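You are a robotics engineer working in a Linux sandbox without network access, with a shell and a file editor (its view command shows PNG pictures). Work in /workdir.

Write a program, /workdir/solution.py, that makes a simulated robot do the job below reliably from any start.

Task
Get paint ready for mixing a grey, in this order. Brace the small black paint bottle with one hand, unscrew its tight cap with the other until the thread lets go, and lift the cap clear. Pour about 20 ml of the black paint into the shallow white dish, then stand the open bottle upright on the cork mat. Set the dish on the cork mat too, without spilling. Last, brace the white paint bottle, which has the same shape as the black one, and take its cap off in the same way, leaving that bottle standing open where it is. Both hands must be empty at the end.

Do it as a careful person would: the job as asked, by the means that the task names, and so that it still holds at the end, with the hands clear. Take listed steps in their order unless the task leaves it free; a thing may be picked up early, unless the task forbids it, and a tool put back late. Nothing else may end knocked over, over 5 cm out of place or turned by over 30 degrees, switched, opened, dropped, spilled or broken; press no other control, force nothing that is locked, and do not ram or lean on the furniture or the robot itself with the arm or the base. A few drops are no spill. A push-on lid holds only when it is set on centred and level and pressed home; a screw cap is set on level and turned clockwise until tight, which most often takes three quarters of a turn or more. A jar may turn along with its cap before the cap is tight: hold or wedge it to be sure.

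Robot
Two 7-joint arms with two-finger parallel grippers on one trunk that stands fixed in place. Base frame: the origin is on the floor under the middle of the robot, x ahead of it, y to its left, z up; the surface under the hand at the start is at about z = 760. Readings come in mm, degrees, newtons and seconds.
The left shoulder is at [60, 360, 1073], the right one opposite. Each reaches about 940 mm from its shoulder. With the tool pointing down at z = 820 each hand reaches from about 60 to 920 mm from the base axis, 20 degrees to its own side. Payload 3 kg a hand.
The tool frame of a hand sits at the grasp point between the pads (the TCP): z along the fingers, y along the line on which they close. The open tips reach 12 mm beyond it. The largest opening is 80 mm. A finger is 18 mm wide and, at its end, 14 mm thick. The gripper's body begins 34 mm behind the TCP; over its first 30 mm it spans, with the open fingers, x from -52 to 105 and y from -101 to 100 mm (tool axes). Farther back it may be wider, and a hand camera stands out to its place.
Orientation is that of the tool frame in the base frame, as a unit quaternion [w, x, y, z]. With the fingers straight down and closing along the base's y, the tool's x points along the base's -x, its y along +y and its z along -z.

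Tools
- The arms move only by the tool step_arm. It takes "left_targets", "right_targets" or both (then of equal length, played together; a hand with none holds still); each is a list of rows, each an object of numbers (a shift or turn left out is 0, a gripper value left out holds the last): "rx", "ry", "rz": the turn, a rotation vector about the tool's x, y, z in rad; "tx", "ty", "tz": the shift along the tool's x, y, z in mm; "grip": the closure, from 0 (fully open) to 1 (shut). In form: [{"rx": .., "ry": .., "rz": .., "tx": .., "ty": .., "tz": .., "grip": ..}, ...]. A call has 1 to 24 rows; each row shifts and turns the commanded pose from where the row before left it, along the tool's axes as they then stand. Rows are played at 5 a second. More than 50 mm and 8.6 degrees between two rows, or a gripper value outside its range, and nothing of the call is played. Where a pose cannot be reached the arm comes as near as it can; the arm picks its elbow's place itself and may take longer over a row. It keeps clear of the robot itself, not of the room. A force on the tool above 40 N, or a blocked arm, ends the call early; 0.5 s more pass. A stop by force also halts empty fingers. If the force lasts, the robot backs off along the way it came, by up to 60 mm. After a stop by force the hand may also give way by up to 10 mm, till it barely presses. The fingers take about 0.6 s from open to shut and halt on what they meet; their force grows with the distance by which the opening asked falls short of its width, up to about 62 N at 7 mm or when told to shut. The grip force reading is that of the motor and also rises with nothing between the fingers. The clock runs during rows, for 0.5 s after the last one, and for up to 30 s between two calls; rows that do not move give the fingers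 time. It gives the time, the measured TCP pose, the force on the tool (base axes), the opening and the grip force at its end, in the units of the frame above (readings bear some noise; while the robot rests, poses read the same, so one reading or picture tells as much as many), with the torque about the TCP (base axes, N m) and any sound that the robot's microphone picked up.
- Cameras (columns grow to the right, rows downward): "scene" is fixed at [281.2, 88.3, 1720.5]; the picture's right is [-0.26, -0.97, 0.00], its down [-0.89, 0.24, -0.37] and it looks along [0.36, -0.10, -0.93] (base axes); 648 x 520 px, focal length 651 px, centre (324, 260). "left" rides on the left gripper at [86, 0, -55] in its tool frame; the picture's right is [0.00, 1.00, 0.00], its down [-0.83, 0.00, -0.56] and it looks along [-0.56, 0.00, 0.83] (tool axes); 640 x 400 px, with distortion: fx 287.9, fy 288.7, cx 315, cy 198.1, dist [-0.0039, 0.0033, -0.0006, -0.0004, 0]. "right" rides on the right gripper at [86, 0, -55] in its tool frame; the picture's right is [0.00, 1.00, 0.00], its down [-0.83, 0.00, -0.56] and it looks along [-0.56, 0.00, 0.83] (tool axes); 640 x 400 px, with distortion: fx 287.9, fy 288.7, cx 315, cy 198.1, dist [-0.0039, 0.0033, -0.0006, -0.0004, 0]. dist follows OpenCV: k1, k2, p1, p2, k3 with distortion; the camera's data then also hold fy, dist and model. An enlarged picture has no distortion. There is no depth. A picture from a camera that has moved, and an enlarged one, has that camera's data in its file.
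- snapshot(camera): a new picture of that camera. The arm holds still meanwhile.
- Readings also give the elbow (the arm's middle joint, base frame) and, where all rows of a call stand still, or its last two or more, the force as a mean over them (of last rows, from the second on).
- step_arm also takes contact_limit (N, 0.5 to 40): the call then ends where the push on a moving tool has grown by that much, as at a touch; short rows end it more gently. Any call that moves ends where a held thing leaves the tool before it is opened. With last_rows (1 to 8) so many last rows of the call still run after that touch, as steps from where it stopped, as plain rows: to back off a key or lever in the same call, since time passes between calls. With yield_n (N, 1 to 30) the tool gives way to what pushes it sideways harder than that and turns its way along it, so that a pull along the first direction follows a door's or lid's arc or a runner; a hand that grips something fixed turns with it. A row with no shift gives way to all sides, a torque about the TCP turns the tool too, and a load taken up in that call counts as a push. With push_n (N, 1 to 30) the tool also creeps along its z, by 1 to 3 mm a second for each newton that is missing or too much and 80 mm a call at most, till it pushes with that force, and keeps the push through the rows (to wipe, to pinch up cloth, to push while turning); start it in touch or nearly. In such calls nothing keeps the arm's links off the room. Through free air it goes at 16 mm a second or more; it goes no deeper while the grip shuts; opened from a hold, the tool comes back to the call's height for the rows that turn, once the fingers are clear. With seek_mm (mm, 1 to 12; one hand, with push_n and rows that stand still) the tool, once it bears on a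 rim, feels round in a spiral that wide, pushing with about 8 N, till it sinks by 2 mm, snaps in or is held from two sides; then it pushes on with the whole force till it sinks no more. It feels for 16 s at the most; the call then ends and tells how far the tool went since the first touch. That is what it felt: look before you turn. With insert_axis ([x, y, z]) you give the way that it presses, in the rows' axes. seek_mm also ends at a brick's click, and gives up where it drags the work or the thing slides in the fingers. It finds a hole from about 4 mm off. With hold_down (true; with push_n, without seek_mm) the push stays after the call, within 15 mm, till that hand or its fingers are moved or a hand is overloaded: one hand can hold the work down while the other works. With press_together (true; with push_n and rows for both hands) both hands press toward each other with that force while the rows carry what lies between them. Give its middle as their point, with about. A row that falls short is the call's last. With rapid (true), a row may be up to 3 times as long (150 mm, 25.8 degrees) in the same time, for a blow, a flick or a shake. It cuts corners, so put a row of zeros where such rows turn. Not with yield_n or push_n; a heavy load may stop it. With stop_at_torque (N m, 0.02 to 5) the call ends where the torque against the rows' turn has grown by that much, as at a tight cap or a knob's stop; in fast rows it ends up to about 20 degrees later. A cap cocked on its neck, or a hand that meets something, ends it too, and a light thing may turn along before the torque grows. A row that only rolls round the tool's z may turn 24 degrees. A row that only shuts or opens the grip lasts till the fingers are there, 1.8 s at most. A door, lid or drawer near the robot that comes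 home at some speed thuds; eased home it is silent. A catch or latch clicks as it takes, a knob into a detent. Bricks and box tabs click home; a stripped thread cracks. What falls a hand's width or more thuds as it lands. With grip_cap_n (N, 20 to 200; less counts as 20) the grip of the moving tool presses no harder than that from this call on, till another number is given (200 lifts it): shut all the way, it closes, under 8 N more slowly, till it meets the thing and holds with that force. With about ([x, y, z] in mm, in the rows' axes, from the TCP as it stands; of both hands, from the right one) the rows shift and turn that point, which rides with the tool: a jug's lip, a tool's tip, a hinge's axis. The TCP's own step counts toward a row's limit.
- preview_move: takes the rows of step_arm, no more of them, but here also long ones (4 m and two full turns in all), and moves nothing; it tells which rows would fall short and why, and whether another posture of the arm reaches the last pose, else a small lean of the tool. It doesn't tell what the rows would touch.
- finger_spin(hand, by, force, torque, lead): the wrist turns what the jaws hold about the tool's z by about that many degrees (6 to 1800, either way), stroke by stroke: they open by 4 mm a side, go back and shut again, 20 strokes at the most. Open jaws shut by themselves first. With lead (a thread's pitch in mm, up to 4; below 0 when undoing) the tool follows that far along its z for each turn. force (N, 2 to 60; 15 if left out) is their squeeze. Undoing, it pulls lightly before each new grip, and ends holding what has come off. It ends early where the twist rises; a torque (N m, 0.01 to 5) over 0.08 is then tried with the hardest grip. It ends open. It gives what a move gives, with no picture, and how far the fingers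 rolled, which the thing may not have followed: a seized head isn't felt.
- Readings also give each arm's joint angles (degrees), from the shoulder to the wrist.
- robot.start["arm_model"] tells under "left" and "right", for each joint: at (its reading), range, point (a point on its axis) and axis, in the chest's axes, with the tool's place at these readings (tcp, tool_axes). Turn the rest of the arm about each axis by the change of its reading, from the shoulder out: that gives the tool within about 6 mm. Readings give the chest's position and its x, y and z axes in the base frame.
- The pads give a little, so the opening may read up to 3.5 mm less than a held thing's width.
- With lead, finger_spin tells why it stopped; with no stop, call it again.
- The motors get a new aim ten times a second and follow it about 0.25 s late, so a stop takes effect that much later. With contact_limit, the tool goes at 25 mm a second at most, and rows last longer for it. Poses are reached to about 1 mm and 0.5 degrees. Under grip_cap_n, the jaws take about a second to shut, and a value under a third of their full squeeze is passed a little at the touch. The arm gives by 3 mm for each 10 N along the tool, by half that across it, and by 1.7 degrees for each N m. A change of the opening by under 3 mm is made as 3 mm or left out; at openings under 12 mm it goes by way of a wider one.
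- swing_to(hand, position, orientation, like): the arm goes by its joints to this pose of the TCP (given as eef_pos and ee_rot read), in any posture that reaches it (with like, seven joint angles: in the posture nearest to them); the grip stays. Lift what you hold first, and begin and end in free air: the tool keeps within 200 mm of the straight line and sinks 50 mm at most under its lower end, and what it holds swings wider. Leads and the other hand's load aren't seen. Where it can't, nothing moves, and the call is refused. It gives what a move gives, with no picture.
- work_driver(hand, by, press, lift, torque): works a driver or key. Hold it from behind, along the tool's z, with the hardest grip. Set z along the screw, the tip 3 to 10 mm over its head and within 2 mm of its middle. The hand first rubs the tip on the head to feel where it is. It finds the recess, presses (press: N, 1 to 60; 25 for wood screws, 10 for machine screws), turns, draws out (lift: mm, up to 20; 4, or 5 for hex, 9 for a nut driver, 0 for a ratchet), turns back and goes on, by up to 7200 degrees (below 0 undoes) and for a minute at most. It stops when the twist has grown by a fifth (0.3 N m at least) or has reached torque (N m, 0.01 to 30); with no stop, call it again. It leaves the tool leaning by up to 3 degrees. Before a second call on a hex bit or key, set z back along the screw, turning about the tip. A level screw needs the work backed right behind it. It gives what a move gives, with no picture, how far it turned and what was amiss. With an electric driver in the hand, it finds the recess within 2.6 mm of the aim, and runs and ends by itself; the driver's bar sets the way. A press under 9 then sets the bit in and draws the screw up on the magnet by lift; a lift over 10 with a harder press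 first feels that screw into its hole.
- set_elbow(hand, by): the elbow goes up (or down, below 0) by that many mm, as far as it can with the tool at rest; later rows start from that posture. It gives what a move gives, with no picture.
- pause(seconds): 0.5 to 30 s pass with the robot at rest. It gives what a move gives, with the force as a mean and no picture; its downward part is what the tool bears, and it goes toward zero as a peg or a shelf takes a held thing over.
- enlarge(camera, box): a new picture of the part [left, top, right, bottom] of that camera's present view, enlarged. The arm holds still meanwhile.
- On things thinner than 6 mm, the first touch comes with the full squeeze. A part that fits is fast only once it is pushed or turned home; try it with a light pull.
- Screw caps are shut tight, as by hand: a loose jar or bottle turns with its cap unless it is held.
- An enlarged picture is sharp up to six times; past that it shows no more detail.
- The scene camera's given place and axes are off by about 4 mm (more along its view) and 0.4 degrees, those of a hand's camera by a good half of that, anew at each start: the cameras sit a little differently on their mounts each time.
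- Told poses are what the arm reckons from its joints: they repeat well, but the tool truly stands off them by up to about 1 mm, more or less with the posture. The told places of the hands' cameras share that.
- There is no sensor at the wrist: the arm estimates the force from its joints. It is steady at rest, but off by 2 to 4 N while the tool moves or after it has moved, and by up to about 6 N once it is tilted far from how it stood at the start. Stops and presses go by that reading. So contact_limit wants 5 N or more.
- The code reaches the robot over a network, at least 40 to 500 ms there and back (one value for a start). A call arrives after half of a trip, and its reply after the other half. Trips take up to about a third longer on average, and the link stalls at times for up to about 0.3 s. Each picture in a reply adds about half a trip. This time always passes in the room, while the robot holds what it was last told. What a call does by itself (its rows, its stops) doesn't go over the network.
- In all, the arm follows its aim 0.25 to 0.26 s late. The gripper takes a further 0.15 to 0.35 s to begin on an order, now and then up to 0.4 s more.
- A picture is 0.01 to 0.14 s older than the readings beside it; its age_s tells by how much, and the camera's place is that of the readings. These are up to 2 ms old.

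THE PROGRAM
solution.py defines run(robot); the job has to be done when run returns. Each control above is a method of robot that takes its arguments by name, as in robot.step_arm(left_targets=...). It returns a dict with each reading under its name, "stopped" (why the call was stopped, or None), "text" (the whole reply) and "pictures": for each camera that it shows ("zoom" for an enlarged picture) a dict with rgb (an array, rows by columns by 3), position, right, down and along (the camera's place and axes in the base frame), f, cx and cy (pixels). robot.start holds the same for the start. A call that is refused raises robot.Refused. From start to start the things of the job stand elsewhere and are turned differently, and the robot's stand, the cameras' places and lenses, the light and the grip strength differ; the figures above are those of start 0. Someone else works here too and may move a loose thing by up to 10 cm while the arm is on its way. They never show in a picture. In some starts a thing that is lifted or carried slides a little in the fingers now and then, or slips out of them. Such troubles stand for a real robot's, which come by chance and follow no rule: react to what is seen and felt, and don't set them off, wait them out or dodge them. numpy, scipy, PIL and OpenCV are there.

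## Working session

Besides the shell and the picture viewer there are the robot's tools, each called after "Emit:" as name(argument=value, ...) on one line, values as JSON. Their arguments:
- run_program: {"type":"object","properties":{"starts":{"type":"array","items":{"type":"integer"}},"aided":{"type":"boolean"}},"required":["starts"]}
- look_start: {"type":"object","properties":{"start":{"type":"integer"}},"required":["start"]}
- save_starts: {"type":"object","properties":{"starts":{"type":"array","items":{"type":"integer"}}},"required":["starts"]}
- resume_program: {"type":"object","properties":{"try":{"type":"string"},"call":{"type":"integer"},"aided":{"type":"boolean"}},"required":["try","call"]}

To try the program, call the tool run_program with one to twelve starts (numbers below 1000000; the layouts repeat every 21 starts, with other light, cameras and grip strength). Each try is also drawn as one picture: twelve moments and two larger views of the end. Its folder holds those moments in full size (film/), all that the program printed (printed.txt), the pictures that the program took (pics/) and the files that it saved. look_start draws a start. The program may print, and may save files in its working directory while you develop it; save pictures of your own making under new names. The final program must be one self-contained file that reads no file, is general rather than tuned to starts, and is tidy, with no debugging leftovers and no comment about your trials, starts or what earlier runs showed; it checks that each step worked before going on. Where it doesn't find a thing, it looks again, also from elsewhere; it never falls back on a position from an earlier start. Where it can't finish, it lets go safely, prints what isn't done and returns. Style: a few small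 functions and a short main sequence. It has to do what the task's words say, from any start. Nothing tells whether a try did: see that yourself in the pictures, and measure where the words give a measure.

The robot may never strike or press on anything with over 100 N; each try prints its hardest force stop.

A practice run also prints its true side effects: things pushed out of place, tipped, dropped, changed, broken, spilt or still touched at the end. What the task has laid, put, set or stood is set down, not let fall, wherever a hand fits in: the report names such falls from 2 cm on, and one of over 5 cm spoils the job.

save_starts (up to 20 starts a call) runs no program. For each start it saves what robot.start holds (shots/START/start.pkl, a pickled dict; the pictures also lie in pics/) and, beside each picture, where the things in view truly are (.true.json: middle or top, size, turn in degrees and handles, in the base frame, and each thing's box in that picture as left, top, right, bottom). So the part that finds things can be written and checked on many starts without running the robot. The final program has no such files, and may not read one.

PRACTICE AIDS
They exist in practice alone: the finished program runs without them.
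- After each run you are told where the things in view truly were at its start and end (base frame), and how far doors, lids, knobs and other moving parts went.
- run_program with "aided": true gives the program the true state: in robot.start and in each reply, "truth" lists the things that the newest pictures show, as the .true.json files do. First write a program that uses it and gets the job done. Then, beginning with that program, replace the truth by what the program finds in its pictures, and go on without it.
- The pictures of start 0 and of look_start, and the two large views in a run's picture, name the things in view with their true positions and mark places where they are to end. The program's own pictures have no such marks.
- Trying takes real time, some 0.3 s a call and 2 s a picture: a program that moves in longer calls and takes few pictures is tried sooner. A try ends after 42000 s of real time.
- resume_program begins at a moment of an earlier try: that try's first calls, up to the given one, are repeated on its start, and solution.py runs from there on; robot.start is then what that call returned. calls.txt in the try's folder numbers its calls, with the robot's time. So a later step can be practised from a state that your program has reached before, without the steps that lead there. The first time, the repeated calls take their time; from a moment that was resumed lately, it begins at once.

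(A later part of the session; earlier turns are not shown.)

Emit:
run_program(starts=[120,121,122,123,124,125,127,128,132,136,137,139])

```text
start 120: the program ran to its end; ended at 394 s after 251 calls; force stops 0; side effects: none; picture: runs/026_start120/film.png
truly, at the start (base frame, mm): black paint bottle middle [541.0, 103.0, 808.0], turned 178.0 degrees; paint dish middle [635.0, 231.0, 773.0], turned 173.0 degrees; cork piercing mat top [795.0, -85.0, 768.0], turned 90.0 degrees; white paint bottle middle [492.0, -356.0, 808.0], turned -29.0 degrees; lid middle [541.0, 103.0, 852.0], turned 178.0 degrees; lid middle [492.0, -356.0, 852.0], turned -29.0 degrees; black lacing cord middle [760.0, 245.0, 761.0]; punch lever middle [793.0, 80.0, 826.0], turned to -0.0 degrees (shut 0.0, open 24.0); awl middle [818.0, 208.0, 767.0], turned -93.0 degrees; mask cut-out middle [795.0, 345.0, 761.0], turned -180.0 degrees; lever punch middle [802.0, 80.0, 782.0], turned 90.0 degrees
truly, at the end (base frame, mm): black paint bottle middle [778.0, -15.0, 816.0], turned 144.0 degrees; paint dish middle [800.0, -104.0, 781.0], turned 173.0 degrees; cork piercing mat top [795.0, -85.0, 768.0], turned 90.0 degrees; white paint bottle middle [492.0, -356.0, 808.0], turned -30.0 degrees; lid middle [551.0, -404.0, 768.0], turned -58.0 degrees; marker pen cap middle [542.0, 688.0, 877.0], turned 90.0 degrees; marker pen cap middle [527.0, 702.0, 877.0], turned 90.0 degrees; marker pen middle [542.0, 688.0, 827.0], turned 90.0 degrees; marker pen middle [527.0, 702.0, 827.0], turned 90.0 degrees; water spray trigger middle [800.0, -639.0, 940.0], turned to -0.0 degrees (shut 0.0, open 20.0); pen pot middle [550.0, 710.0, 809.0], turned 90.0 degrees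; masking tape middle [690.0, -610.0, 773.0], turned 90.0 degrees
truly, parts that move: punch lever turns from 0 (shut) to 24 (open) degrees: -0 at the start, -0 to -0 on the way, -0 at the end; water spray trigger turns from 0 (shut) to 20 (open) degrees: -0 at the start, -0 to -0 on the way, -0 at the end; binder clip handle turns from 0 (shut) to 32 (open) degrees: -0 at the start, -0 to -0 on the way, -0 at the end; punch pin slides from 0 (shut) to 6 (open) mm: -0 at the start, -0 to -0 on the way, -0 at the end
Poured about 22 ml.

start 121: the program ran to its end; ended at 426 s after 249 calls; force stops 0; side effects: none; picture: runs/026_start121/film.png
truly, at the start (base frame, mm): black paint bottle middle [457.0, 144.0, 808.0], turned -137.0 degrees; paint dish middle [547.0, 2.0, 773.0], turned 156.0 degrees; cork piercing mat top [695.0, -135.0, 768.0], turned 90.0 degrees; white paint bottle middle [590.0, -327.0, 808.0], turned 99.0 degrees; lid middle [457.0, 144.0, 852.0], turned -137.0 degrees; punch lever middle [693.0, 30.0, 826.0], turned to -0.0 degrees (shut 0.0, open 24.0); lid middle [590.0, -327.0, 852.0], turned 99.0 degrees; black lacing cord middle [660.0, 195.0, 761.0]; awl middle [718.0, 158.0, 767.0], turned -93.0 degrees; lever punch middle [702.0, 30.0, 782.0], turned 90.0 degrees; mask cut-out middle [695.0, 295.0, 761.0], turned -180.0 degrees; long eyelash yarn middle [843.0, 179.0, 761.0]; rinse jar middle [820.0, 334.0, 813.0], turned 90.0 degrees; plastic card middle [836.0, 251.0, 767.0], turned 90.0 degrees; paint palette middle [850.0, 226.0, 765.0], turned 90.0 degrees; cord offcut middle [865.0, 156.0, 761.0]
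truly, at the end (base frame, mm): black paint bottle middle [687.0, -75.0, 816.0], turned -158.0 degrees; paint dish middle [692.0, -166.0, 781.0], turned 122.0 degrees; cork piercing mat top [695.0, -135.0, 768.0], turned 90.0 degrees; white paint bottle middle [590.0, -327.0, 808.0], turned 99.0 degrees; marker pen cap middle [442.0, 638.0, 877.0], turned 90.0 degrees; marker pen cap middle [427.0, 652.0, 877.0], turned 90.0 degrees; lid middle [513.0, -453.0, 768.0], turned 30.0 degrees; marker pen middle [442.0, 638.0, 827.0], turned 90.0 degrees; marker pen middle [427.0, 652.0, 827.0], turned 90.0 degrees; water spray trigger middle [700.0, -689.0, 940.0], turned to -0.0 degrees (shut 0.0, open 20.0); pen pot middle [450.0, 660.0, 809.0], turned 90.0 degrees; ball of twine middle [580.0, 650.0, 795.0], turned 90.0 degrees; masking tape middle [590.0, -660.0, 773.0], turned 90.0 degrees; sponge middle [700.0, -600.0, 776.0]; mask cut-out middle [695.0, 295.0, 761.0], turned -180.0 degrees; blank tag middle [735.0, -450.0, 761.0], turned 90.0 degrees
truly, parts that move: punch lever turns from 0 (shut) to 24 (open) degrees: -0 at the start, -0 to -0 on the way, -0 at the end; binder clip handle turns from 0 (shut) to 32 (open) degrees: -0 at the start, -0 to -0 on the way, -0 at the end; water spray trigger turns from 0 (shut) to 20 (open) degrees: -0 at the start, -0 to -0 on the way, -0 at the end; punch pin slides from 0 (shut) to 6 (open) mm: -0 at the start, -0 to -0 on the way, -0 at the end
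Poured about 20 ml.

start 122: the program ran to its end; ended at 449 s after 251 calls; force stops 0; side effects: none; picture: runs/026_start122/film.png
truly, at the start (base frame, mm): black paint bottle middle [605.0, 358.0, 808.0], turned -102.0 degrees; paint dish middle [508.0, -48.0, 773.0], turned -174.0 degrees; cork piercing mat top [745.0, -85.0, 768.0], turned 90.0 degrees; white paint bottle middle [527.0, -367.0, 808.0], turned 36.0 degrees; lid middle [527.0, -367.0, 852.0], turned 36.0 degrees; lid middle [605.0, 358.0, 852.0], turned -102.0 degrees; cork piercing mat middle [745.0, -85.0, 764.0], turned 90.0 degrees; lid middle [871.0, -186.0, 818.0], turned -120.0 degrees; punch lever middle [743.0, 80.0, 826.0], turned to -0.0 degrees (shut 0.0, open 24.0); medium jar middle [871.0, -186.0, 790.0], turned -120.0 degrees; blank tag middle [785.0, -400.0, 761.0], turned 90.0 degrees; black lacing cord middle [710.0, 246.0, 761.0]; lever punch middle [752.0, 80.0, 782.0], turned 90.0 degrees; mask cut-out middle [745.0, 345.0, 761.0], turned -180.0 degrees; shallow paint pot middle [907.0, -219.0, 768.0], turned 90.0 degrees; punch pin middle [793.0, 80.0, 787.0], slid to -0.0 (shut 0.0, open 6.0)
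truly, at the end (base frame, mm): black paint bottle middle [756.0, -150.0, 816.0], turned 178.0 degrees; paint dish middle [741.0, -43.0, 781.0], turned 180.0 degrees; cork piercing mat top [745.0, -85.0, 768.0], turned 90.0 degrees; white paint bottle middle [527.0, -367.0, 808.0], turned 35.0 degrees; marker pen cap middle [492.0, 688.0, 877.0], turned 90.0 degrees; lid middle [559.0, -431.0, 768.0], turned -13.0 degrees; marker pen cap middle [477.0, 702.0, 877.0], turned 90.0 degrees; water spray trigger middle [750.0, -639.0, 940.0], turned to -0.0 degrees (shut 0.0, open 20.0); marker pen middle [492.0, 688.0, 827.0], turned 90.0 degrees; marker pen middle [477.0, 702.0, 827.0], turned 90.0 degrees; pen pot middle [500.0, 710.0, 809.0], turned 90.0 degrees; masking tape middle [640.0, -610.0, 773.0], turned 90.0 degrees; lid middle [573.0, 191.0, 768.0], turned -177.0 degrees; ball of twine middle [630.0, 700.0, 795.0], turned 90.0 degrees
truly, parts that move: punch lever turns from 0 (shut) to 24 (open) degrees: -0 at the start, -0 to -0 on the way, -0 at the end; punch pin slides from 0 (shut) to 6 (open) mm: -0 at the start, -0 to -0 on the way, -0 at the end; binder clip handle turns from 0 (shut) to 32 (open) degrees: -0 at the start, -0 to -0 on the way, -0 at the end; water spray trigger turns from 0 (shut) to 20 (open) degrees: -0 at the start, -0 to -0 on the way, -0 at the end
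Poured about 20 ml.

start 123: the program ran to its end; ended at 506 s after 291 calls; force stops 0; side effects: none; picture: runs/026_start123/film.png
truly, at the start (base frame, mm): black paint bottle middle [614.0, 149.0, 808.0], turned 126.0 degrees; paint dish middle [565.0, -264.0, 773.0], turned 105.0 degrees; cork piercing mat top [745.0, -135.0, 768.0], turned 90.0 degrees; white paint bottle middle [511.0, -137.0, 808.0], turned 55.0 degrees; lid middle [614.0, 149.0, 852.0], turned 126.0 degrees; lid middle [511.0, -137.0, 852.0], turned 55.0 degrees; punch lever middle [743.0, 30.0, 826.0], turned to -0.0 degrees (shut 0.0, open 24.0); black lacing cord middle [710.0, 196.0, 761.0]; lever punch middle [752.0, 30.0, 782.0], turned 90.0 degrees; awl middle [768.0, 158.0, 767.0], turned -93.0 degrees; mask cut-out middle [745.0, 295.0, 761.0], turned -180.0 degrees; cork piercing mat middle [745.0, -135.0, 764.0], turned 90.0 degrees
truly, at the end (base frame, mm): black paint bottle middle [734.0, -199.0, 816.0], turned 115.0 degrees; paint dish middle [743.0, -123.0, 781.0], turned 143.0 degrees; cork piercing mat top [745.0, -135.0, 768.0], turned 90.0 degrees; white paint bottle middle [511.0, -137.0, 808.0], turned 54.0 degrees; marker pen cap middle [492.0, 638.0, 877.0], turned 90.0 degrees; marker pen cap middle [477.0, 652.0, 877.0], turned 90.0 degrees; marker pen middle [492.0, 638.0, 827.0], turned 90.0 degrees; marker pen middle [477.0, 652.0, 827.0], turned 90.0 degrees; pen pot middle [500.0, 660.0, 809.0], turned 90.0 degrees; lid middle [543.0, -236.0, 768.0], turned 7.0 degrees; water spray trigger middle [750.0, -689.0, 940.0], turned to -0.0 degrees (shut 0.0, open 20.0); ball of twine middle [630.0, 650.0, 795.0], turned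 90.0 degrees; masking tape middle [640.0, -660.0, 773.0], turned 90.0 degrees
truly, parts that move: punch lever turns from 0 (shut) to 24 (open) degrees: -0 at the start, -0 to -0 on the way, -0 at the end; water spray trigger turns from 0 (shut) to 20 (open) degrees: -0 at the start, -0 to -0 on the way, -0 at the end; binder clip handle turns from 0 (shut) to 32 (open) degrees: -0 at the start, -0 to -0 on the way, -0 at the end; punch pin slides from 0 (shut) to 6 (open) mm: -0 at the start, -0 to -0 on the way, -0 at the end
Planning anew: there is no way to carry the black bottle
Poured about 21 ml.

start 124: the program ran to its end; ended at 367 s after 245 calls; force stops 0; side effects: none; picture: runs/026_start124/film.png
truly, at the start (base frame, mm): black paint bottle middle [469.0, 222.0, 808.0], turned 62.0 degrees; paint dish middle [483.0, -6.0, 773.0], turned 63.0 degrees; cork piercing mat top [695.0, -85.0, 768.0], turned 90.0 degrees; white paint bottle middle [514.0, -121.0, 808.0], turned -39.0 degrees; lid middle [469.0, 222.0, 852.0], turned 62.0 degrees; lid middle [514.0, -121.0, 852.0], turned -39.0 degrees; punch lever middle [693.0, 80.0, 826.0], turned to -0.0 degrees (shut 0.0, open 24.0); black lacing cord middle [660.0, 245.0, 761.0]; awl middle [718.0, 208.0, 767.0], turned -93.0 degrees; mask cut-out middle [695.0, 345.0, 761.0], turned -180.0 degrees; lid middle [821.0, -187.0, 818.0], turned -120.0 degrees; lever punch middle [702.0, 80.0, 782.0], turned 90.0 degrees; cork piercing mat middle [695.0, -85.0, 764.0], turned 90.0 degrees; medium jar middle [821.0, -187.0, 790.0], turned -120.0 degrees; rinse jar middle [820.0, 384.0, 813.0], turned 90.0 degrees; plastic card middle [836.0, 301.0, 767.0], turned 90.0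 degrees
truly, at the end (base frame, mm): black paint bottle middle [708.0, -148.0, 816.0], turned 31.0 degrees; paint dish middle [695.0, -67.0, 781.0], turned 60.0 degrees; cork piercing mat top [695.0, -85.0, 768.0], turned 90.0 degrees; white paint bottle middle [515.0, -120.0, 808.0], turned -38.0 degrees; marker pen cap middle [442.0, 688.0, 877.0], turned 90.0 degrees; water spray trigger middle [700.0, -639.0, 940.0], turned to -0.0 degrees (shut 0.0, open 20.0); marker pen cap middle [427.0, 702.0, 877.0], turned 90.0 degrees; lid middle [488.0, -278.0, 768.0], turned -84.0 degrees; marker pen middle [442.0, 688.0, 827.0], turned 90.0 degrees; masking tape middle [590.0, -610.0, 773.0], turned 90.0 degrees; marker pen middle [427.0, 702.0, 827.0], turned 90.0 degrees; pen pot middle [450.0, 710.0, 809.0], turned 90.0 degrees; sponge middle [700.0, -550.0, 776.0]; mask cut-out middle [695.0, 345.0, 761.0], turned -180.0 degrees; water spray middle [700.0, -670.0, 873.0], turned -90.0 degrees; ball of twine middle [580.0, 700.0, 795.0], turned 90.0 degrees
truly, parts that move: punch lever turns from 0 (shut) to 24 (open) degrees: -0 at the start, -0 to -0 on the way, -0 at the end; binder clip handle turns from 0 (shut) to 32 (open) degrees: -0 at the start, -0 to -0 on the way, -0 at the end; water spray trigger turns from 0 (shut) to 20 (open) degrees: -0 at the start, -0 to -0 on the way, -0 at the end; punch pin slides from 0 (shut) to 6 (open) mm: -0 at the start, -0 to -0 on the way, -0 at the end
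Poured about 20 ml.

start 125: the program ran to its end; ended at 373 s after 243 calls; force stops 0; side effects: none; picture: runs/026_start125/film.png
truly, at the start (base frame, mm): black paint bottle middle [576.0, 341.0, 808.0], turned -2.0 degrees; paint dish middle [652.0, -24.0, 773.0], turned 72.0 degrees; cork piercing mat top [795.0, -35.0, 768.0], turned 90.0 degrees; white paint bottle middle [656.0, -154.0, 808.0], turned -168.0 degrees; lid middle [656.0, -154.0, 852.0], turned -168.0 degrees; lid middle [576.0, 341.0, 852.0], turned -2.0 degrees; cork piercing mat middle [795.0, -35.0, 764.0], turned 90.0 degrees
truly, at the end (base frame, mm): black paint bottle middle [796.0, 23.0, 816.0], turned -67.0 degrees; paint dish middle [790.0, -71.0, 781.0], turned 83.0 degrees; cork piercing mat top [795.0, -35.0, 768.0], turned 90.0 degrees; white paint bottle middle [656.0, -154.0, 808.0], turned -169.0 degrees; lid middle [647.0, 401.0, 768.0], turned -43.0 degrees; marker pen cap middle [542.0, 738.0, 877.0], turned 90.0 degrees; marker pen cap middle [527.0, 752.0, 877.0], turned 90.0 degrees; water spray trigger middle [800.0, -589.0, 940.0], turned to -0.0 degrees (shut 0.0, open 20.0); lid middle [672.0, -288.0, 768.0], turned 139.0 degrees; masking tape middle [690.0, -560.0, 773.0], turned 90.0 degrees; marker pen middle [542.0, 738.0, 827.0], turned 90.0 degrees; marker pen middle [527.0, 752.0, 827.0], turned 90.0 degrees
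truly, parts that move: water spray trigger turns from 0 (shut) to 20 (open) degrees: -0 at the start, -0 to -0 on the way, -0 at the end; punch lever turns from 0 (shut) to 24 (open) degrees: -0 at the start, -0 to -0 on the way, -0 at the end; binder clip handle turns from 0 (shut) to 32 (open) degrees: -0 at the start, -0 to -0 on the way, -0 at the end; punch pin slides from 0 (shut) to 6 (open) mm: -0 at the start, -0 to -0 on the way, -0 at the end
Poured about 21 ml.

start 127: the program ran to its end; ended at 369 s after 252 calls; force stops 0; side effects: none; picture: runs/026_start127/film.png
truly, at the start (base frame, mm): black paint bottle middle [598.0, -86.0, 808.0], turned -137.0 degrees; paint dish middle [468.0, -205.0, 773.0], turned -63.0 degrees; cork piercing mat top [745.0, -85.0, 768.0], turned 90.0 degrees; white paint bottle middle [458.0, -42.0, 808.0], turned 65.0 degrees; lid middle [458.0, -42.0, 852.0], turned 65.0 degrees; lid middle [598.0, -86.0, 852.0], turned -137.0 degrees; punch lever middle [743.0, 80.0, 826.0], turned to -0.0 degrees (shut 0.0, open 24.0); black lacing cord middle [710.0, 246.0, 761.0]; lever punch middle [752.0, 80.0, 782.0], turned 90.0 degrees; awl middle [767.0, 208.0, 767.0], turned -93.0 degrees; mask cut-out middle [745.0, 345.0, 761.0], turned -180.0 degrees; cork piercing mat middle [745.0, -85.0, 764.0], turned 90.0 degrees
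truly, at the end (base frame, mm): black paint bottle middle [723.0, -155.0, 816.0], turned 160.0 degrees; paint dish middle [735.0, -51.0, 781.0], turned -78.0 degrees; cork piercing mat top [745.0, -85.0, 768.0], turned 90.0 degrees; white paint bottle middle [456.0, -43.0, 808.0], turned 63.0 degrees; marker pen cap middle [492.0, 688.0, 877.0], turned 90.0 degrees; marker pen cap middle [477.0, 702.0, 877.0], turned 90.0 degrees; water spray trigger middle [750.0, -639.0, 940.0], turned to -0.0 degrees (shut 0.0, open 20.0); marker pen middle [492.0, 688.0, 827.0], turned 90.0 degrees; marker pen middle [477.0, 702.0, 827.0], turned 90.0 degrees; masking tape middle [640.0, -610.0, 773.0], turned 90.0 degrees; pen pot middle [500.0, 710.0, 809.0], turned 90.0 degrees; ball of twine middle [630.0, 700.0, 795.0], turned 90.0 degrees
truly, parts that move: punch lever turns from 0 (shut) to 24 (open) degrees: -0 at the start, -0 to -0 on the way, -0 at the end; water spray trigger turns from 0 (shut) to 20 (open) degrees: -0 at the start, -0 to -0 on the way, -0 at the end; binder clip handle turns from 0 (shut) to 32 (open) degrees: -0 at the start, -0 to -0 on the way, -0 at the end; punch pin slides from 0 (shut) to 6 (open) mm: -0 at the start, -0 to -0 on the way, -0 at the end
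Planning anew: the cap slipped out
Poured about 19 ml.

start 128: the program ran to its end; ended at 506 s after 288 calls; force stops 0; side effects: none; picture: runs/026_start128/film.png
truly, at the start (base frame, mm): black paint bottle middle [590.0, 173.0, 808.0], turned 128.0 degrees; paint dish middle [399.0, -150.0, 773.0], turned 87.0 degrees; cork piercing mat top [695.0, -135.0, 768.0], turned 90.0 degrees; white paint bottle middle [578.0, -272.0, 808.0], turned 59.0 degrees; lid middle [590.0, 173.0, 852.0], turned 128.0 degrees; punch lever middle [693.0, 30.0, 826.0], turned to -0.0 degrees (shut 0.0, open 24.0); lid middle [578.0, -272.0, 852.0], turned 59.0 degrees; black lacing cord middle [660.0, 196.0, 761.0]; awl middle [718.0, 158.0, 767.0], turned -93.0 degrees; mask cut-out middle [695.0, 295.0, 761.0], turned -180.0 degrees; lever punch middle [702.0, 30.0, 782.0], turned 90.0 degrees; rinse jar middle [819.0, 335.0, 813.0], turned 90.0 degrees; long eyelash yarn middle [843.0, 180.0, 761.0]; plastic card middle [836.0, 251.0, 767.0], turned 90.0 degrees; paint palette middle [850.0, 226.0, 765.0], turned 90.0 degrees; cord offcut middle [865.0, 156.0, 761.0]
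truly, at the end (base frame, mm): black paint bottle middle [690.0, -195.0, 816.0], turned 123.0 degrees; paint dish middle [694.0, -97.0, 781.0], turned 89.0 degrees; cork piercing mat top [695.0, -135.0, 768.0], turned 90.0 degrees; white paint bottle middle [579.0, -272.0, 808.0], turned 59.0 degrees; marker pen cap middle [442.0, 638.0, 877.0], turned 90.0 degrees; marker pen cap middle [427.0, 652.0, 877.0], turned 90.0 degrees; lid middle [558.0, -412.0, 768.0], turned -18.0 degrees; marker pen middle [442.0, 638.0, 827.0], turned 90.0 degrees; marker pen middle [427.0, 652.0, 827.0], turned 90.0 degrees; water spray trigger middle [700.0, -689.0, 940.0], turned to -0.0 degrees (shut 0.0, open 20.0); pen pot middle [450.0, 660.0, 809.0], turned 90.0 degrees; ball of twine middle [580.0, 650.0, 795.0], turned 90.0 degrees; masking tape middle [590.0, -660.0, 773.0], turned 90.0 degrees; mask cut-out middle [695.0, 295.0, 761.0], turned -180.0 degrees; sponge middle [700.0, -600.0, 776.0]; blank tag middle [735.0, -450.0, 761.0], turned 90.0 degrees
truly, parts that move: punch lever turns from 0 (shut) to 24 (open) degrees: -0 at the start, -0 to -0 on the way, -0 at the end; water spray trigger turns from 0 (shut) to 20 (open) degrees: -0 at the start, -0 to -0 on the way, -0 at the end; punch pin slides from 0 (shut) to 6 (open) mm: -0 at the start, -0 to -0 on the way, -0 at the end; binder clip handle turns from 0 (shut) to 32 (open) degrees: -0 at the start, -0 to -0 on the way, -0 at the end
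Planning anew: the black bottle has slid in the fingers
Poured about 22 ml.

start 132: the program ran to its end; ended at 385 s after 226 calls; force stops 0; side effects: none; picture: runs/026_start132/film.png
truly, at the start (base frame, mm): black paint bottle middle [699.0, 405.0, 808.0], turned -90.0 degrees; paint dish middle [511.0, -106.0, 773.0], turned -17.0 degrees; cork piercing mat top [795.0, -35.0, 768.0], turned 90.0 degrees; white paint bottle middle [620.0, -176.0, 808.0], turned -133.0 degrees; lid middle [620.0, -176.0, 852.0], turned -133.0 degrees; lid middle [699.0, 405.0, 852.0], turned -90.0 degrees; black lacing cord middle [760.0, 296.0, 761.0]
truly, at the end (base frame, mm): black paint bottle middle [772.0, -105.0, 816.0], turned -101.0 degrees; paint dish middle [793.0, -3.0, 781.0], turned -1.0 degrees; cork piercing mat top [795.0, -35.0, 768.0], turned 90.0 degrees; white paint bottle middle [620.0, -175.0, 808.0], turned -134.0 degrees; marker pen cap middle [542.0, 738.0, 877.0], turned 90.0 degrees; marker pen cap middle [527.0, 752.0, 877.0], turned 90.0 degrees; water spray trigger middle [800.0, -589.0, 940.0], turned to -0.0 degrees (shut 0.0, open 20.0); masking tape middle [690.0, -560.0, 773.0], turned 90.0 degrees; lid middle [683.0, -300.0, 768.0], turned -175.0 degrees; marker pen middle [542.0, 738.0, 827.0], turned 90.0 degrees; marker pen middle [527.0, 752.0, 827.0], turned 90.0 degrees
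truly, parts that move: water spray trigger turns from 0 (shut) to 20 (open) degrees: -0 at the start, -0 to -0 on the way, -0 at the end; punch lever turns from 0 (shut) to 24 (open) degrees: -0 at the start, -0 to -0 on the way, -0 at the end; binder clip handle turns from 0 (shut) to 32 (open) degrees: -0 at the start, -0 to -0 on the way, -0 at the end; punch pin slides from 0 (shut) to 6 (open) mm: -0 at the start, -0 to -0 on the way, -0 at the end
Poured about 20 ml.

start 136: the program ran to its end; ended at 386 s after 247 calls; force stops 0; side effects: none; picture: runs/026_start136/film.png
truly, at the start (base frame, mm): black paint bottle middle [600.0, -24.0, 808.0], turned -178.0 degrees; paint dish middle [454.0, 27.0, 773.0], turned 49.0 degrees; cork piercing mat top [695.0, -35.0, 768.0], turned 90.0 degrees; white paint bottle middle [577.0, -242.0, 808.0], turned 120.0 degrees; lid middle [577.0, -242.0, 852.0], turned 120.0 degrees; lid middle [600.0, -24.0, 852.0], turned -178.0 degrees; punch lever middle [693.0, 130.0, 826.0], turned to -0.0 degrees (shut 0.0, open 24.0); lever punch middle [702.0, 130.0, 782.0], turned 90.0 degrees; black lacing cord middle [660.0, 295.0, 761.0]; awl middle [718.0, 258.0, 767.0], turned -93.0 degrees; blank tag middle [735.0, -350.0, 761.0], turned 90.0 degrees; water spray trigger middle [700.0, -589.0, 940.0], turned to -0.0 degrees (shut 0.0, open 20.0); lid middle [821.0, -137.0, 818.0], turned -120.0 degrees; cork piercing mat middle [695.0, -35.0, 764.0], turned 90.0 degrees; mask cut-out middle [695.0, 395.0, 761.0], turned -180.0 degrees; medium jar middle [821.0, -137.0, 790.0], turned -120.0 degrees
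truly, at the end (base frame, mm): black paint bottle middle [686.0, 21.0, 816.0], turned 179.0 degrees; paint dish middle [696.0, -77.0, 781.0], turned 45.0 degrees; cork piercing mat top [695.0, -35.0, 768.0], turned 90.0 degrees; white paint bottle middle [577.0, -242.0, 808.0], turned 120.0 degrees; water spray trigger middle [700.0, -589.0, 940.0], turned to -0.0 degrees (shut 0.0, open 20.0); masking tape middle [590.0, -560.0, 773.0], turned 90.0 degrees; marker pen cap middle [442.0, 738.0, 877.0], turned 90.0 degrees; marker pen cap middle [427.0, 752.0, 877.0], turned 90.0 degrees; lid middle [513.0, 231.0, 768.0], turned 142.0 degrees; water spray middle [700.0, -620.0, 873.0], turned -90.0 degrees; sponge middle [700.0, -500.0, 776.0]; mask cut-out middle [695.0, 395.0, 761.0], turned -180.0 degrees; black lacing cord middle [660.0, 295.0, 761.0]; marker pen middle [442.0, 738.0, 827.0], turned 90.0 degrees; marker pen middle [427.0, 752.0, 827.0], turned 90.0 degrees; binder clip handle middle [758.0, -437.0, 775.0], turned to -0.0 degrees (shut 0.0, open 32.0)
truly, parts that move: punch lever turns from 0 (shut) to 24 (open) degrees: -0 at the start, -0 to -0 on the way, -0 at the end; water spray trigger turns from 0 (shut) to 20 (open) degrees: -0 at the start, -0 to -0 on the way, -0 at the end; binder clip handle turns from 0 (shut) to 32 (open) degrees: -0 at the start, -0 to -0 on the way, -0 at the end; punch pin slides from 0 (shut) to 6 (open) mm: -0 at the start, -0 to -0 on the way, -0 at the end
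Poured about 19 ml.

start 137: the program ran to its end; ended at 337 s after 226 calls; force stops 0; side effects: none; picture: runs/026_start137/film.png
truly, at the start (base frame, mm): black paint bottle middle [546.0, 103.0, 808.0], turned 103.0 degrees; paint dish middle [400.0, 146.0, 773.0], turned 87.0 degrees; cork piercing mat top [695.0, -35.0, 768.0], turned 90.0 degrees; white paint bottle middle [383.0, -62.0, 808.0], turned 79.0 degrees; lid middle [546.0, 103.0, 852.0], turned 103.0 degrees; lid middle [821.0, -137.0, 818.0], turned -120.0 degrees; medium jar middle [821.0, -137.0, 790.0], turned -120.0 degrees; cork piercing mat middle [695.0, -35.0, 764.0], turned 90.0 degrees; black lacing cord middle [660.0, 295.0, 761.0]; punch lever middle [693.0, 130.0, 826.0], turned to -0.0 degrees (shut 0.0, open 24.0); shallow paint pot middle [857.0, -169.0, 768.0], turned 90.0 degrees; lid middle [383.0, -62.0, 852.0], turned 79.0 degrees; brick stencil middle [863.0, -108.0, 760.0], its own corners [[916.0, -161.0, 760.0], [937.0, -110.0, 760.0], [810.0, -56.0, 760.0], [789.0, -107.0, 760.0]], 100% lying open; small glue bottle middle [888.0, -191.0, 768.0], turned 159.0 degrees; blank tag middle [735.0, -350.0, 761.0], turned 90.0 degrees; mask cut-out middle [695.0, 395.0, 761.0], turned -180.0 degrees
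truly, at the end (base frame, mm): black paint bottle middle [691.0, -99.0, 816.0], turned 86.0 degrees; paint dish middle [691.0, -6.0, 781.0], turned 78.0 degrees; cork piercing mat top [695.0, -35.0, 768.0], turned 90.0 degrees; white paint bottle middle [382.0, -62.0, 808.0], turned 80.0 degrees; water spray trigger middle [700.0, -589.0, 940.0], turned to -0.0 degrees (shut 0.0, open 20.0); masking tape middle [590.0, -560.0, 773.0], turned 90.0 degrees; marker pen cap middle [442.0, 738.0, 877.0], turned 90.0 degrees; marker pen cap middle [427.0, 752.0, 877.0], turned 90.0 degrees; water spray middle [700.0, -620.0, 873.0], turned -90.0 degrees; lid middle [577.0, 242.0, 768.0], turned 59.0 degrees; sponge middle [700.0, -500.0, 776.0]; mask cut-out middle [695.0, 395.0, 761.0], turned -180.0 degrees; black lacing cord middle [660.0, 295.0, 761.0]; marker pen middle [442.0, 738.0, 827.0], turned 90.0 degrees; marker pen middle [427.0, 752.0, 827.0], turned 90.0 degrees; binder clip handle middle [758.0, -437.0, 775.0], turned to -0.0 degrees (shut 0.0, open 32.0)
truly, parts that move: punch lever turns from 0 (shut) to 24 (open) degrees: -0 at the start, -0 to -0 on the way, -0 at the end; binder clip handle turns from 0 (shut) to 32 (open) degrees: -0 at the start, -0 to -0 on the way, -0 at the end; water spray trigger turns from 0 (shut) to 20 (open) degrees: -0 at the start, -0 to -0 on the way, -0 at the end; punch pin slides from 0 (shut) to 6 (open) mm: -0 at the start, -0 to -0 on the way, -0 at the end
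Poured about 20 ml.

start 139: the program ran to its end; ended at 530 s after 248 calls; force stops 0; side effects: none; picture: runs/026_start139/film.png
truly, at the start (base frame, mm): black paint bottle middle [665.0, 210.0, 808.0], turned -167.0 degrees; paint dish middle [591.0, -269.0, 773.0], turned 145.0 degrees; cork piercing mat top [795.0, -135.0, 768.0], turned 90.0 degrees; white paint bottle middle [501.0, -84.0, 808.0], turned 8.0 degrees; lid middle [665.0, 210.0, 852.0], turned -167.0 degrees; lid middle [501.0, -84.0, 852.0], turned 8.0 degrees; black lacing cord middle [760.0, 196.0, 761.0]; cork piercing mat middle [795.0, -135.0, 764.0], turned 90.0 degrees; punch lever middle [793.0, 30.0, 826.0], turned to -0.0 degrees (shut 0.0, open 24.0); mask cut-out middle [795.0, 295.0, 761.0], turned -180.0 degrees; awl middle [818.0, 158.0, 767.0], turned -93.0 degrees; lid middle [921.0, -236.0, 818.0], turned -120.0 degrees
truly, at the end (base frame, mm): black paint bottle middle [779.0, -192.0, 816.0], turned -159.0 degrees; paint dish middle [791.0, -88.0, 781.0], turned 127.0 degrees; cork piercing mat top [795.0, -135.0, 768.0], turned 90.0 degrees; white paint bottle middle [502.0, -84.0, 808.0], turned 9.0 degrees; marker pen cap middle [542.0, 638.0, 877.0], turned 90.0 degrees; marker pen cap middle [527.0, 652.0, 877.0], turned 90.0 degrees; marker pen middle [542.0, 638.0, 827.0], turned 90.0 degrees; marker pen middle [527.0, 652.0, 827.0], turned 90.0 degrees; pen pot middle [550.0, 660.0, 809.0], turned 90.0 degrees; ball of twine middle [680.0, 650.0, 795.0], turned 90.0 degrees
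truly, parts that move: punch lever turns from 0 (shut) to 24 (open) degrees: -0 at the start, -0 to -0 on the way, -0 at the end; binder clip handle turns from 0 (shut) to 32 (open) degrees: -0 at the start, -0 to -0 on the way, -0 at the end; punch pin slides from 0 (shut) to 6 (open) mm: -0 at the start, -0 to -0 on the way, -0 at the end; water spray trigger turns from 0 (shut) to 20 (open) degrees: -0 at the start, -0 to -0 on the way, -0 at the end
Planning anew: there is no way to carry the black bottle
Poured about 21 ml.
```

View /workdir/runs/026_start127/film.png

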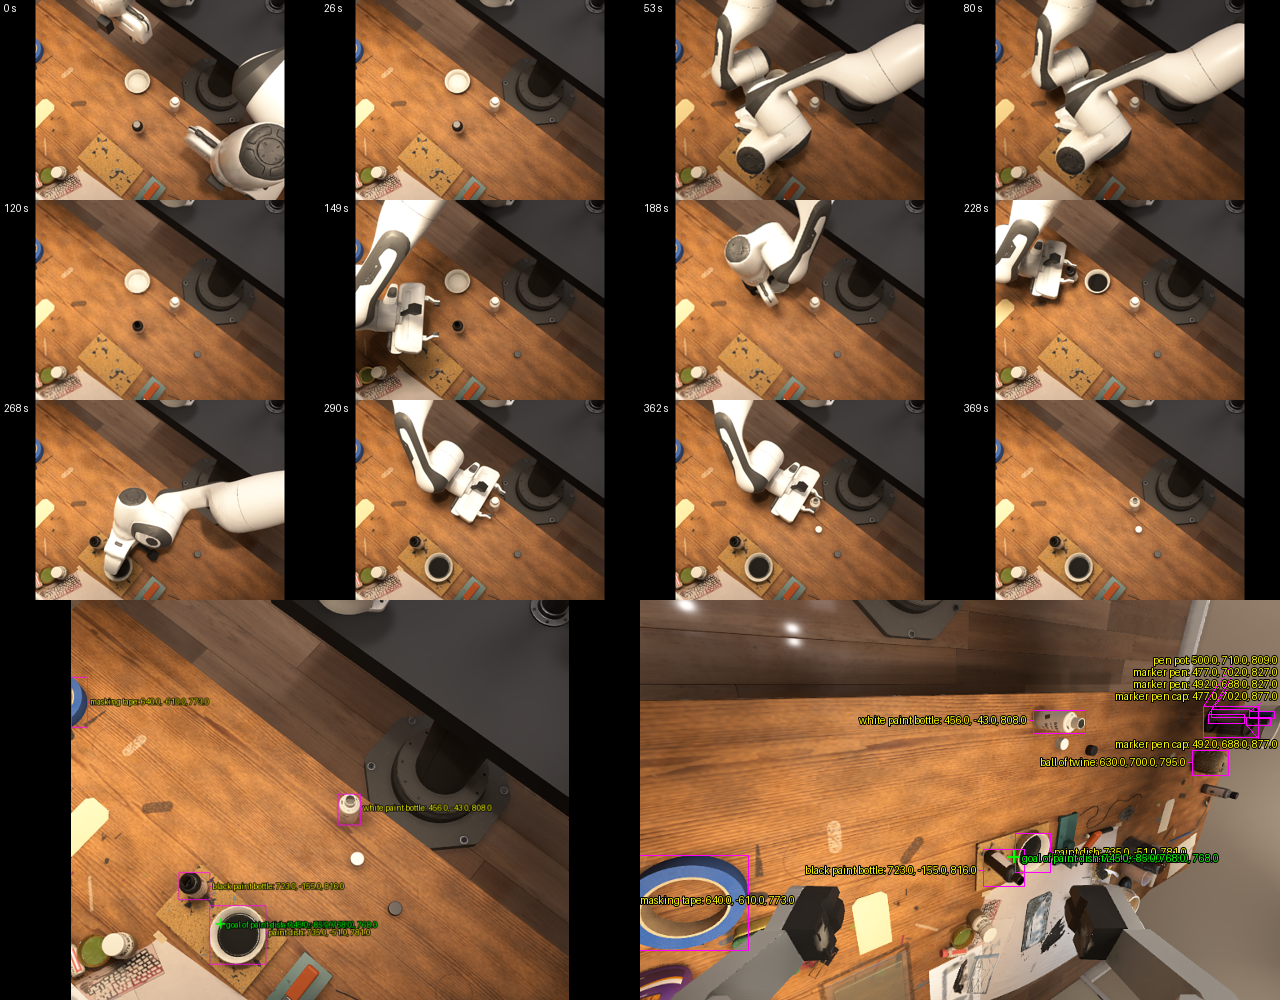

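View /workdir/runs/026_start128/film.png

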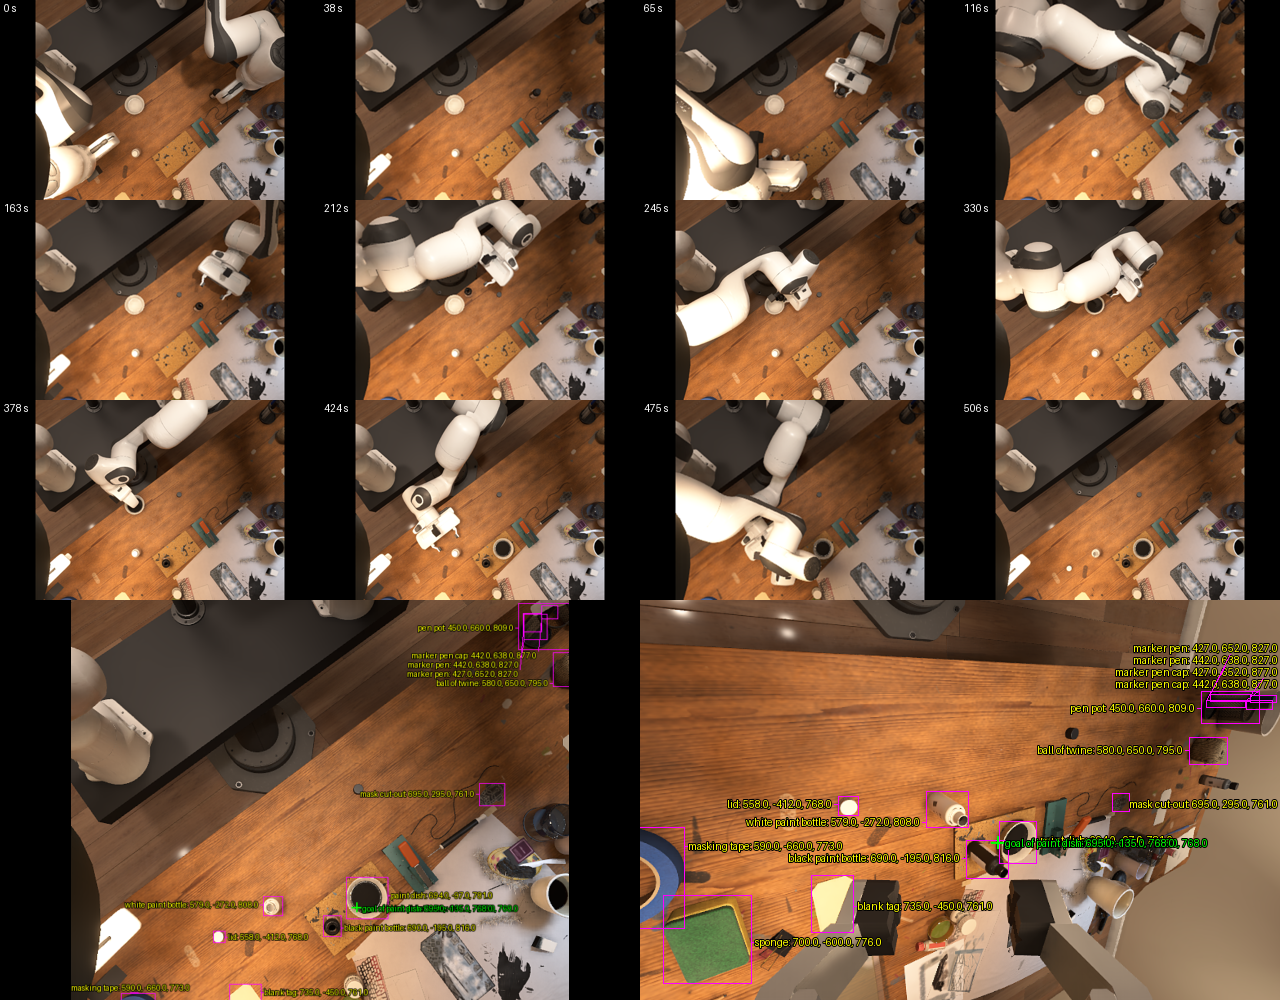

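```bash
cd /workdir; sed -n 28,100p runs/026_start127/calls.txt | awk '{printf "%s:%s:%s ",$1,$2,substr($4,1,4)}'; echo; ls runs/026_start127/pics/*.png | xargs -n1 basename | head -45 | tr '\n' ' '; ls runs/026_start127/film
```

```text
28:40.9:step 29:40.9:snap 30:41.0:snap 31:41.1:snap 32:42.9:step 33:44.7:step 34:46.5:swin 35:47.7:swin 36:49.3:swin 37:51.0:step 38:52.8:step 39:54.3:step 40:57.3:step 41:58.8:step 42:61.8:step 43:63.5:step 44:66.5:step 45:68.0:step 46:71.0:step 47:72.5:step 48:75.5:step 49:77.0:step 50:80.0:step 51:81.5:step 52:84.5:step 53:87.0:step 54:89.4:step 55:93.4:step 56:95.0:step 57:97.1:step 58:98.8:swin 59:100.5:swin 60:101.8:step 61:103.6:step 62:105.9:step 63:107.8:swin 64:109.7:swin 65:110.8:step 66:113.5:swin 67:113.6:snap 68:115.6:swin 69:115.6:snap 70:117.7:swin 71:117.8:snap 72:119.5:step 73:122.6:swin 74:122.7:snap 75:125.2:swin 76:125.3:snap 77:128.1:swin 78:128.2:snap 79:129.0:snap 80:144.9:step 81:148.4:swin 82:148.4:snap 83:148.5:snap 84:148.6:snap 85:150.8:step 86:150.9:snap 87:151.0:snap 88:151.1:snap 89:152.7:step 90:152.7:snap 91:152.8:snap 92:152.9:snap 93:154.7:step 94:159.5:step 95:159.5:snap 96:159.6:snap 97:159.7:snap 98:159.8:snap 99:163.9:step 100:164.9:step 
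000_left.png 000_right.png 000_scene.png 006_right.png 008_right.png 011_right.png 014_left.png 017_left.png 019_left.png 020_scene.png 025_right.png 026_left.png 027_scene.png 029_right.png 030_left.png 031_scene.png 033_right.png 034_left.png 035_scene.png 082_right.png 084_right.png 086_right.png 090_left.png 092_left.png 095_left.png 096_scene.png 100_right.png 101_left.png 102_scene.png 104_right.png 105_left.png 106_scene.png 108_right.png 109_left.png 110_scene.png 113_right.png 114_left.png 115_scene.png 116_right.png 120_right.png 121_left.png 122_scene.png 125_right.png 128_right.png 132_right.png 00_0s.png
01_26s.png
02_53s.png
03_80s.png
04_120s.png
05_149s.png
06_188s.png
07_228s.png
08_268s.png
09_290s.png
10_362s.png
11_369s.pngxargs: basename: terminated by signal 13
```

```bash
cd /workdir; python - <<'E'
import cv2,glob,numpy as np
f=sorted(glob.glob('runs/026_start127/pics/*_right.png'))
a=[cv2.imread(x)[240:400,100:540] for x in (f[0],f[1],f[-1])]
cv2.imwrite('/tmp/p.png',cv2.resize(np.vstack(a),None,fx=1.6,fy=1.6))
ims=[]
for d in sorted(glob.glob('runs/026_*')):
    im=cv2.imread(sorted(glob.glob(d+'/pics/*_scene.png'))[-1]); im=cv2.resize(im,(486,390),interpolation=cv2.INTER_AREA)
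    cv2.putText(im,d[-3:],(5,25),0,.9,(0,255,255),2); ims.append(im)
cv2.imwrite('/tmp/m.png',np.vstack([np.hstack(ims[i:i+4]) for i in (0,4,8)]))
E
```

```text
(no output)
```

View /tmp/p.png

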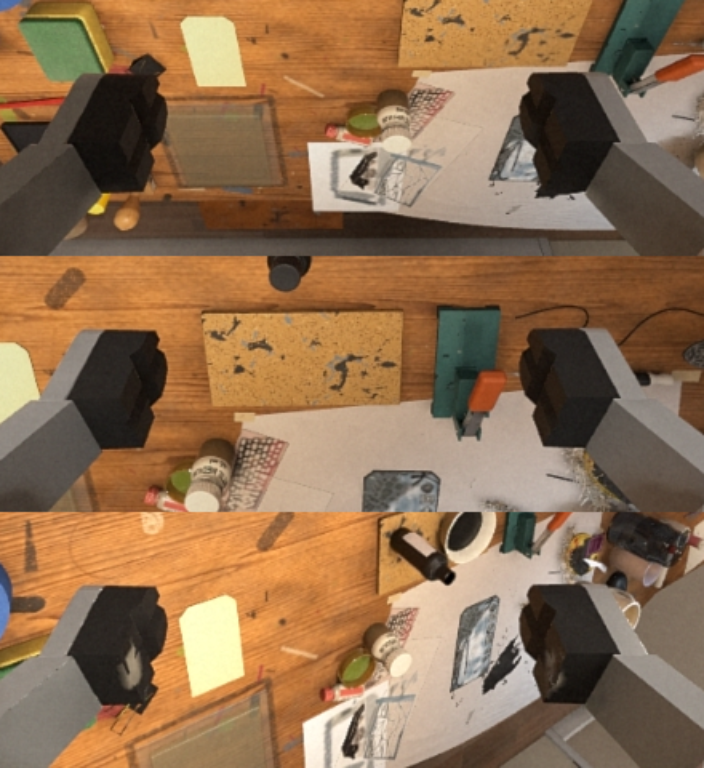

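View /tmp/m.png

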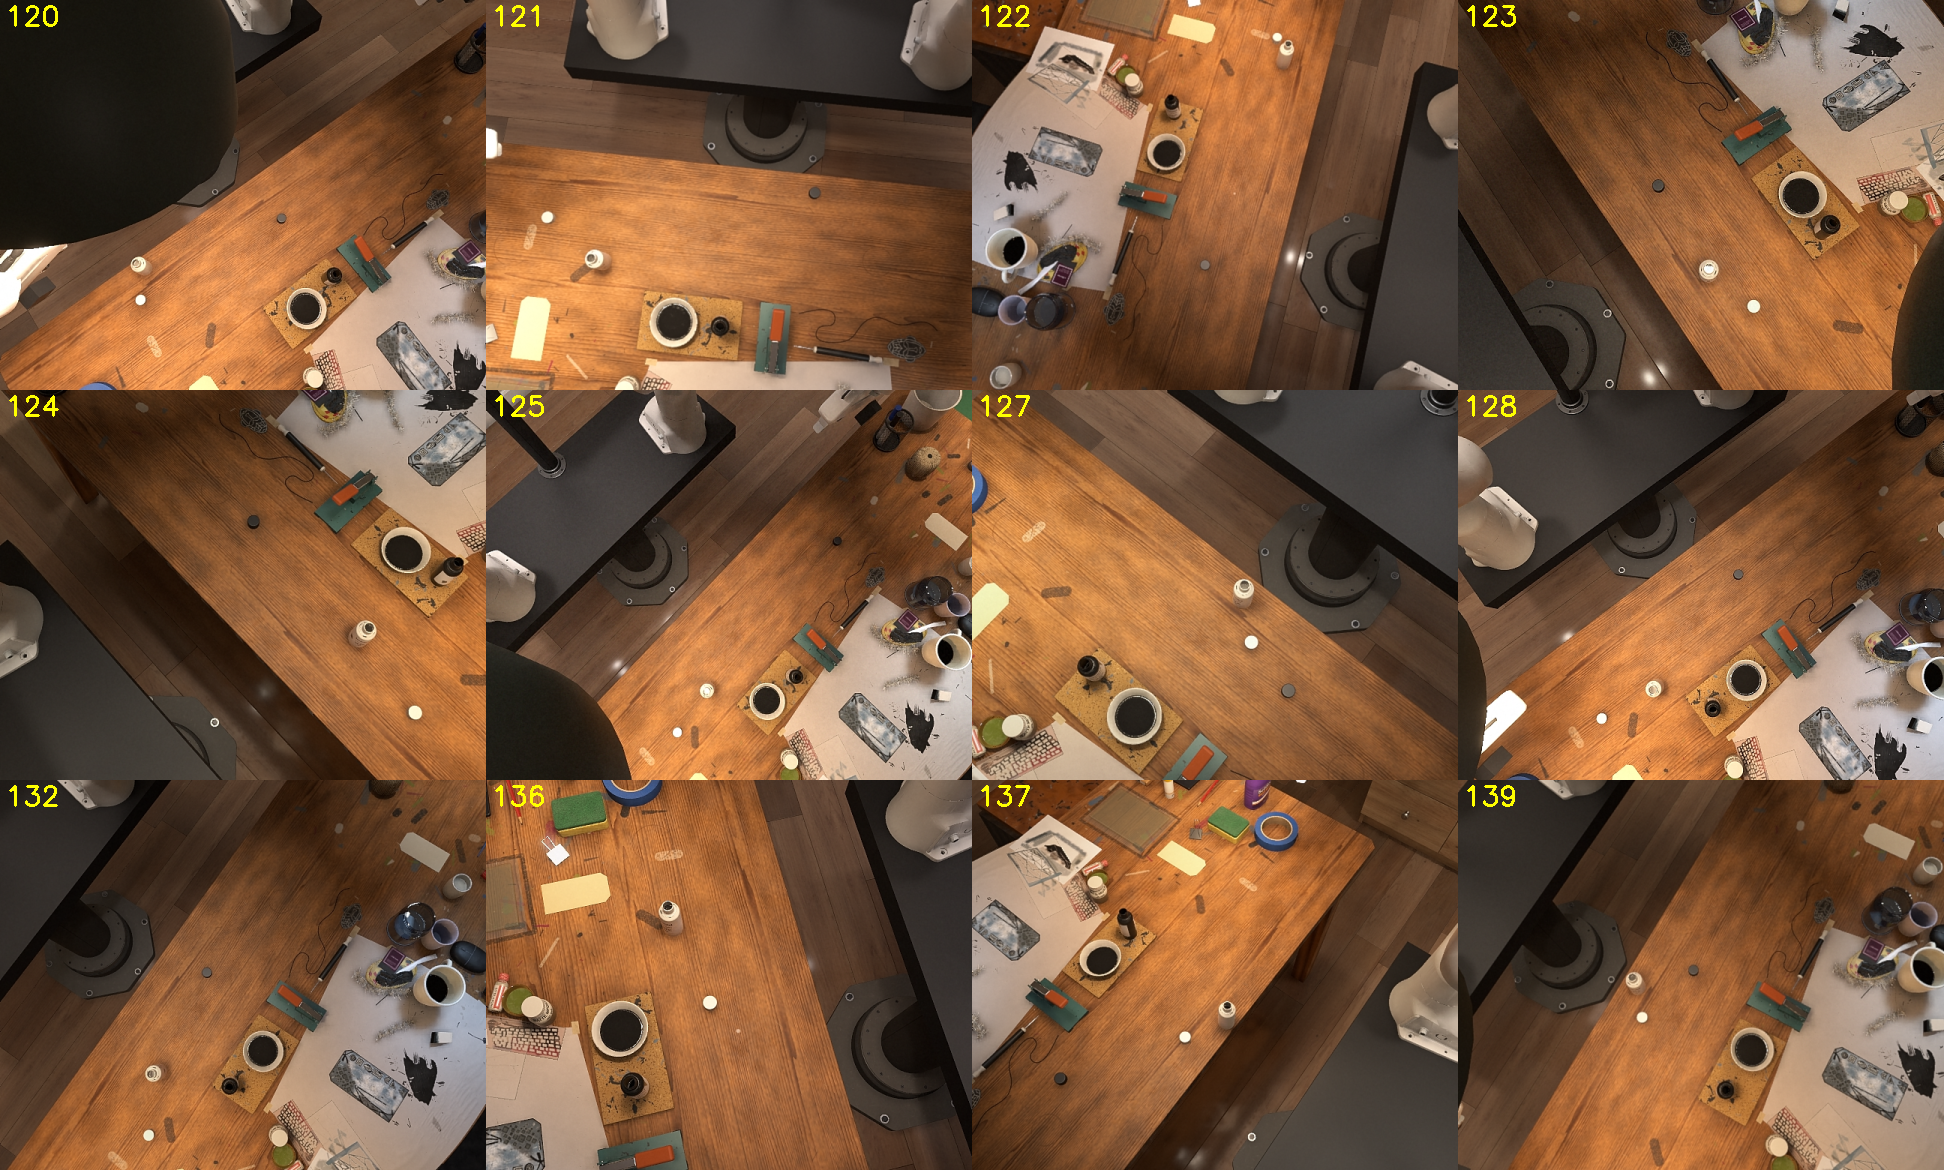

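```bash
cd /workdir; cmp solution.py runs/026_start139/solution.py && echo same; grep -nE "open\(|pickle|truth|imread|imwrite|import " solution.py; grep -nE "#" solution.py | grep -v -- "-----"; grep -n "print(" solution.py; awk 'length>120' solution.py | wc -l; cat runs/026_*/printed.txt | sort | uniq -c
```

```text
same
5:from collections import namedtuple
6:from copy import deepcopy
7:from itertools import product
9:import cv2
10:import numpy as np
11:from scipy import ndimage
12:from scipy.spatial.transform import Rotation
1259:def is_open(rig, bottle):
1274:    steps = [("uncap the black bottle", black.poured or is_open(rig, black), lambda: uncap(rig, black)),
1278:             ("uncap the white bottle", is_open(rig, white), lambda: uncap(rig, white)),
18:ROUNDS = 30  # steps and attempts at them, all told
426:    top = range(-3, 4)  # the far half, which paint does not hide
430:    full_floor = 14.0  # ml in a puddle that just covers the floor
449:        depth = edge + np.interp(edge, (4.3, 5.4), (1, 0))  # a shallow layer's rounded edge lies under its level
1217:ML_PER_DEGREE = 2.6  # the most that a degree of tilt can pour from a bottle of this size
1254:    print(f"Poured about {amount:.0f} ml." if amount > WANTED - 4 else f"The bottle gave only {amount:.0f} ml.")
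1304:            print(f"Planning anew: {error}")
1309:        print(f"Could not draw back: {error}")
1310:    print("Not done:", "; ".join(name for name, _ in steps_left(rig)))
0
      1 Planning anew: the black bottle has slid in the fingers
      1 Planning anew: the cap slipped out
      2 Planning anew: there is no way to carry the black bottle
      2 Poured about 19 ml.
      5 Poured about 20 ml.
      3 Poured about 21 ml.
      2 Poured about 22 ml.
```

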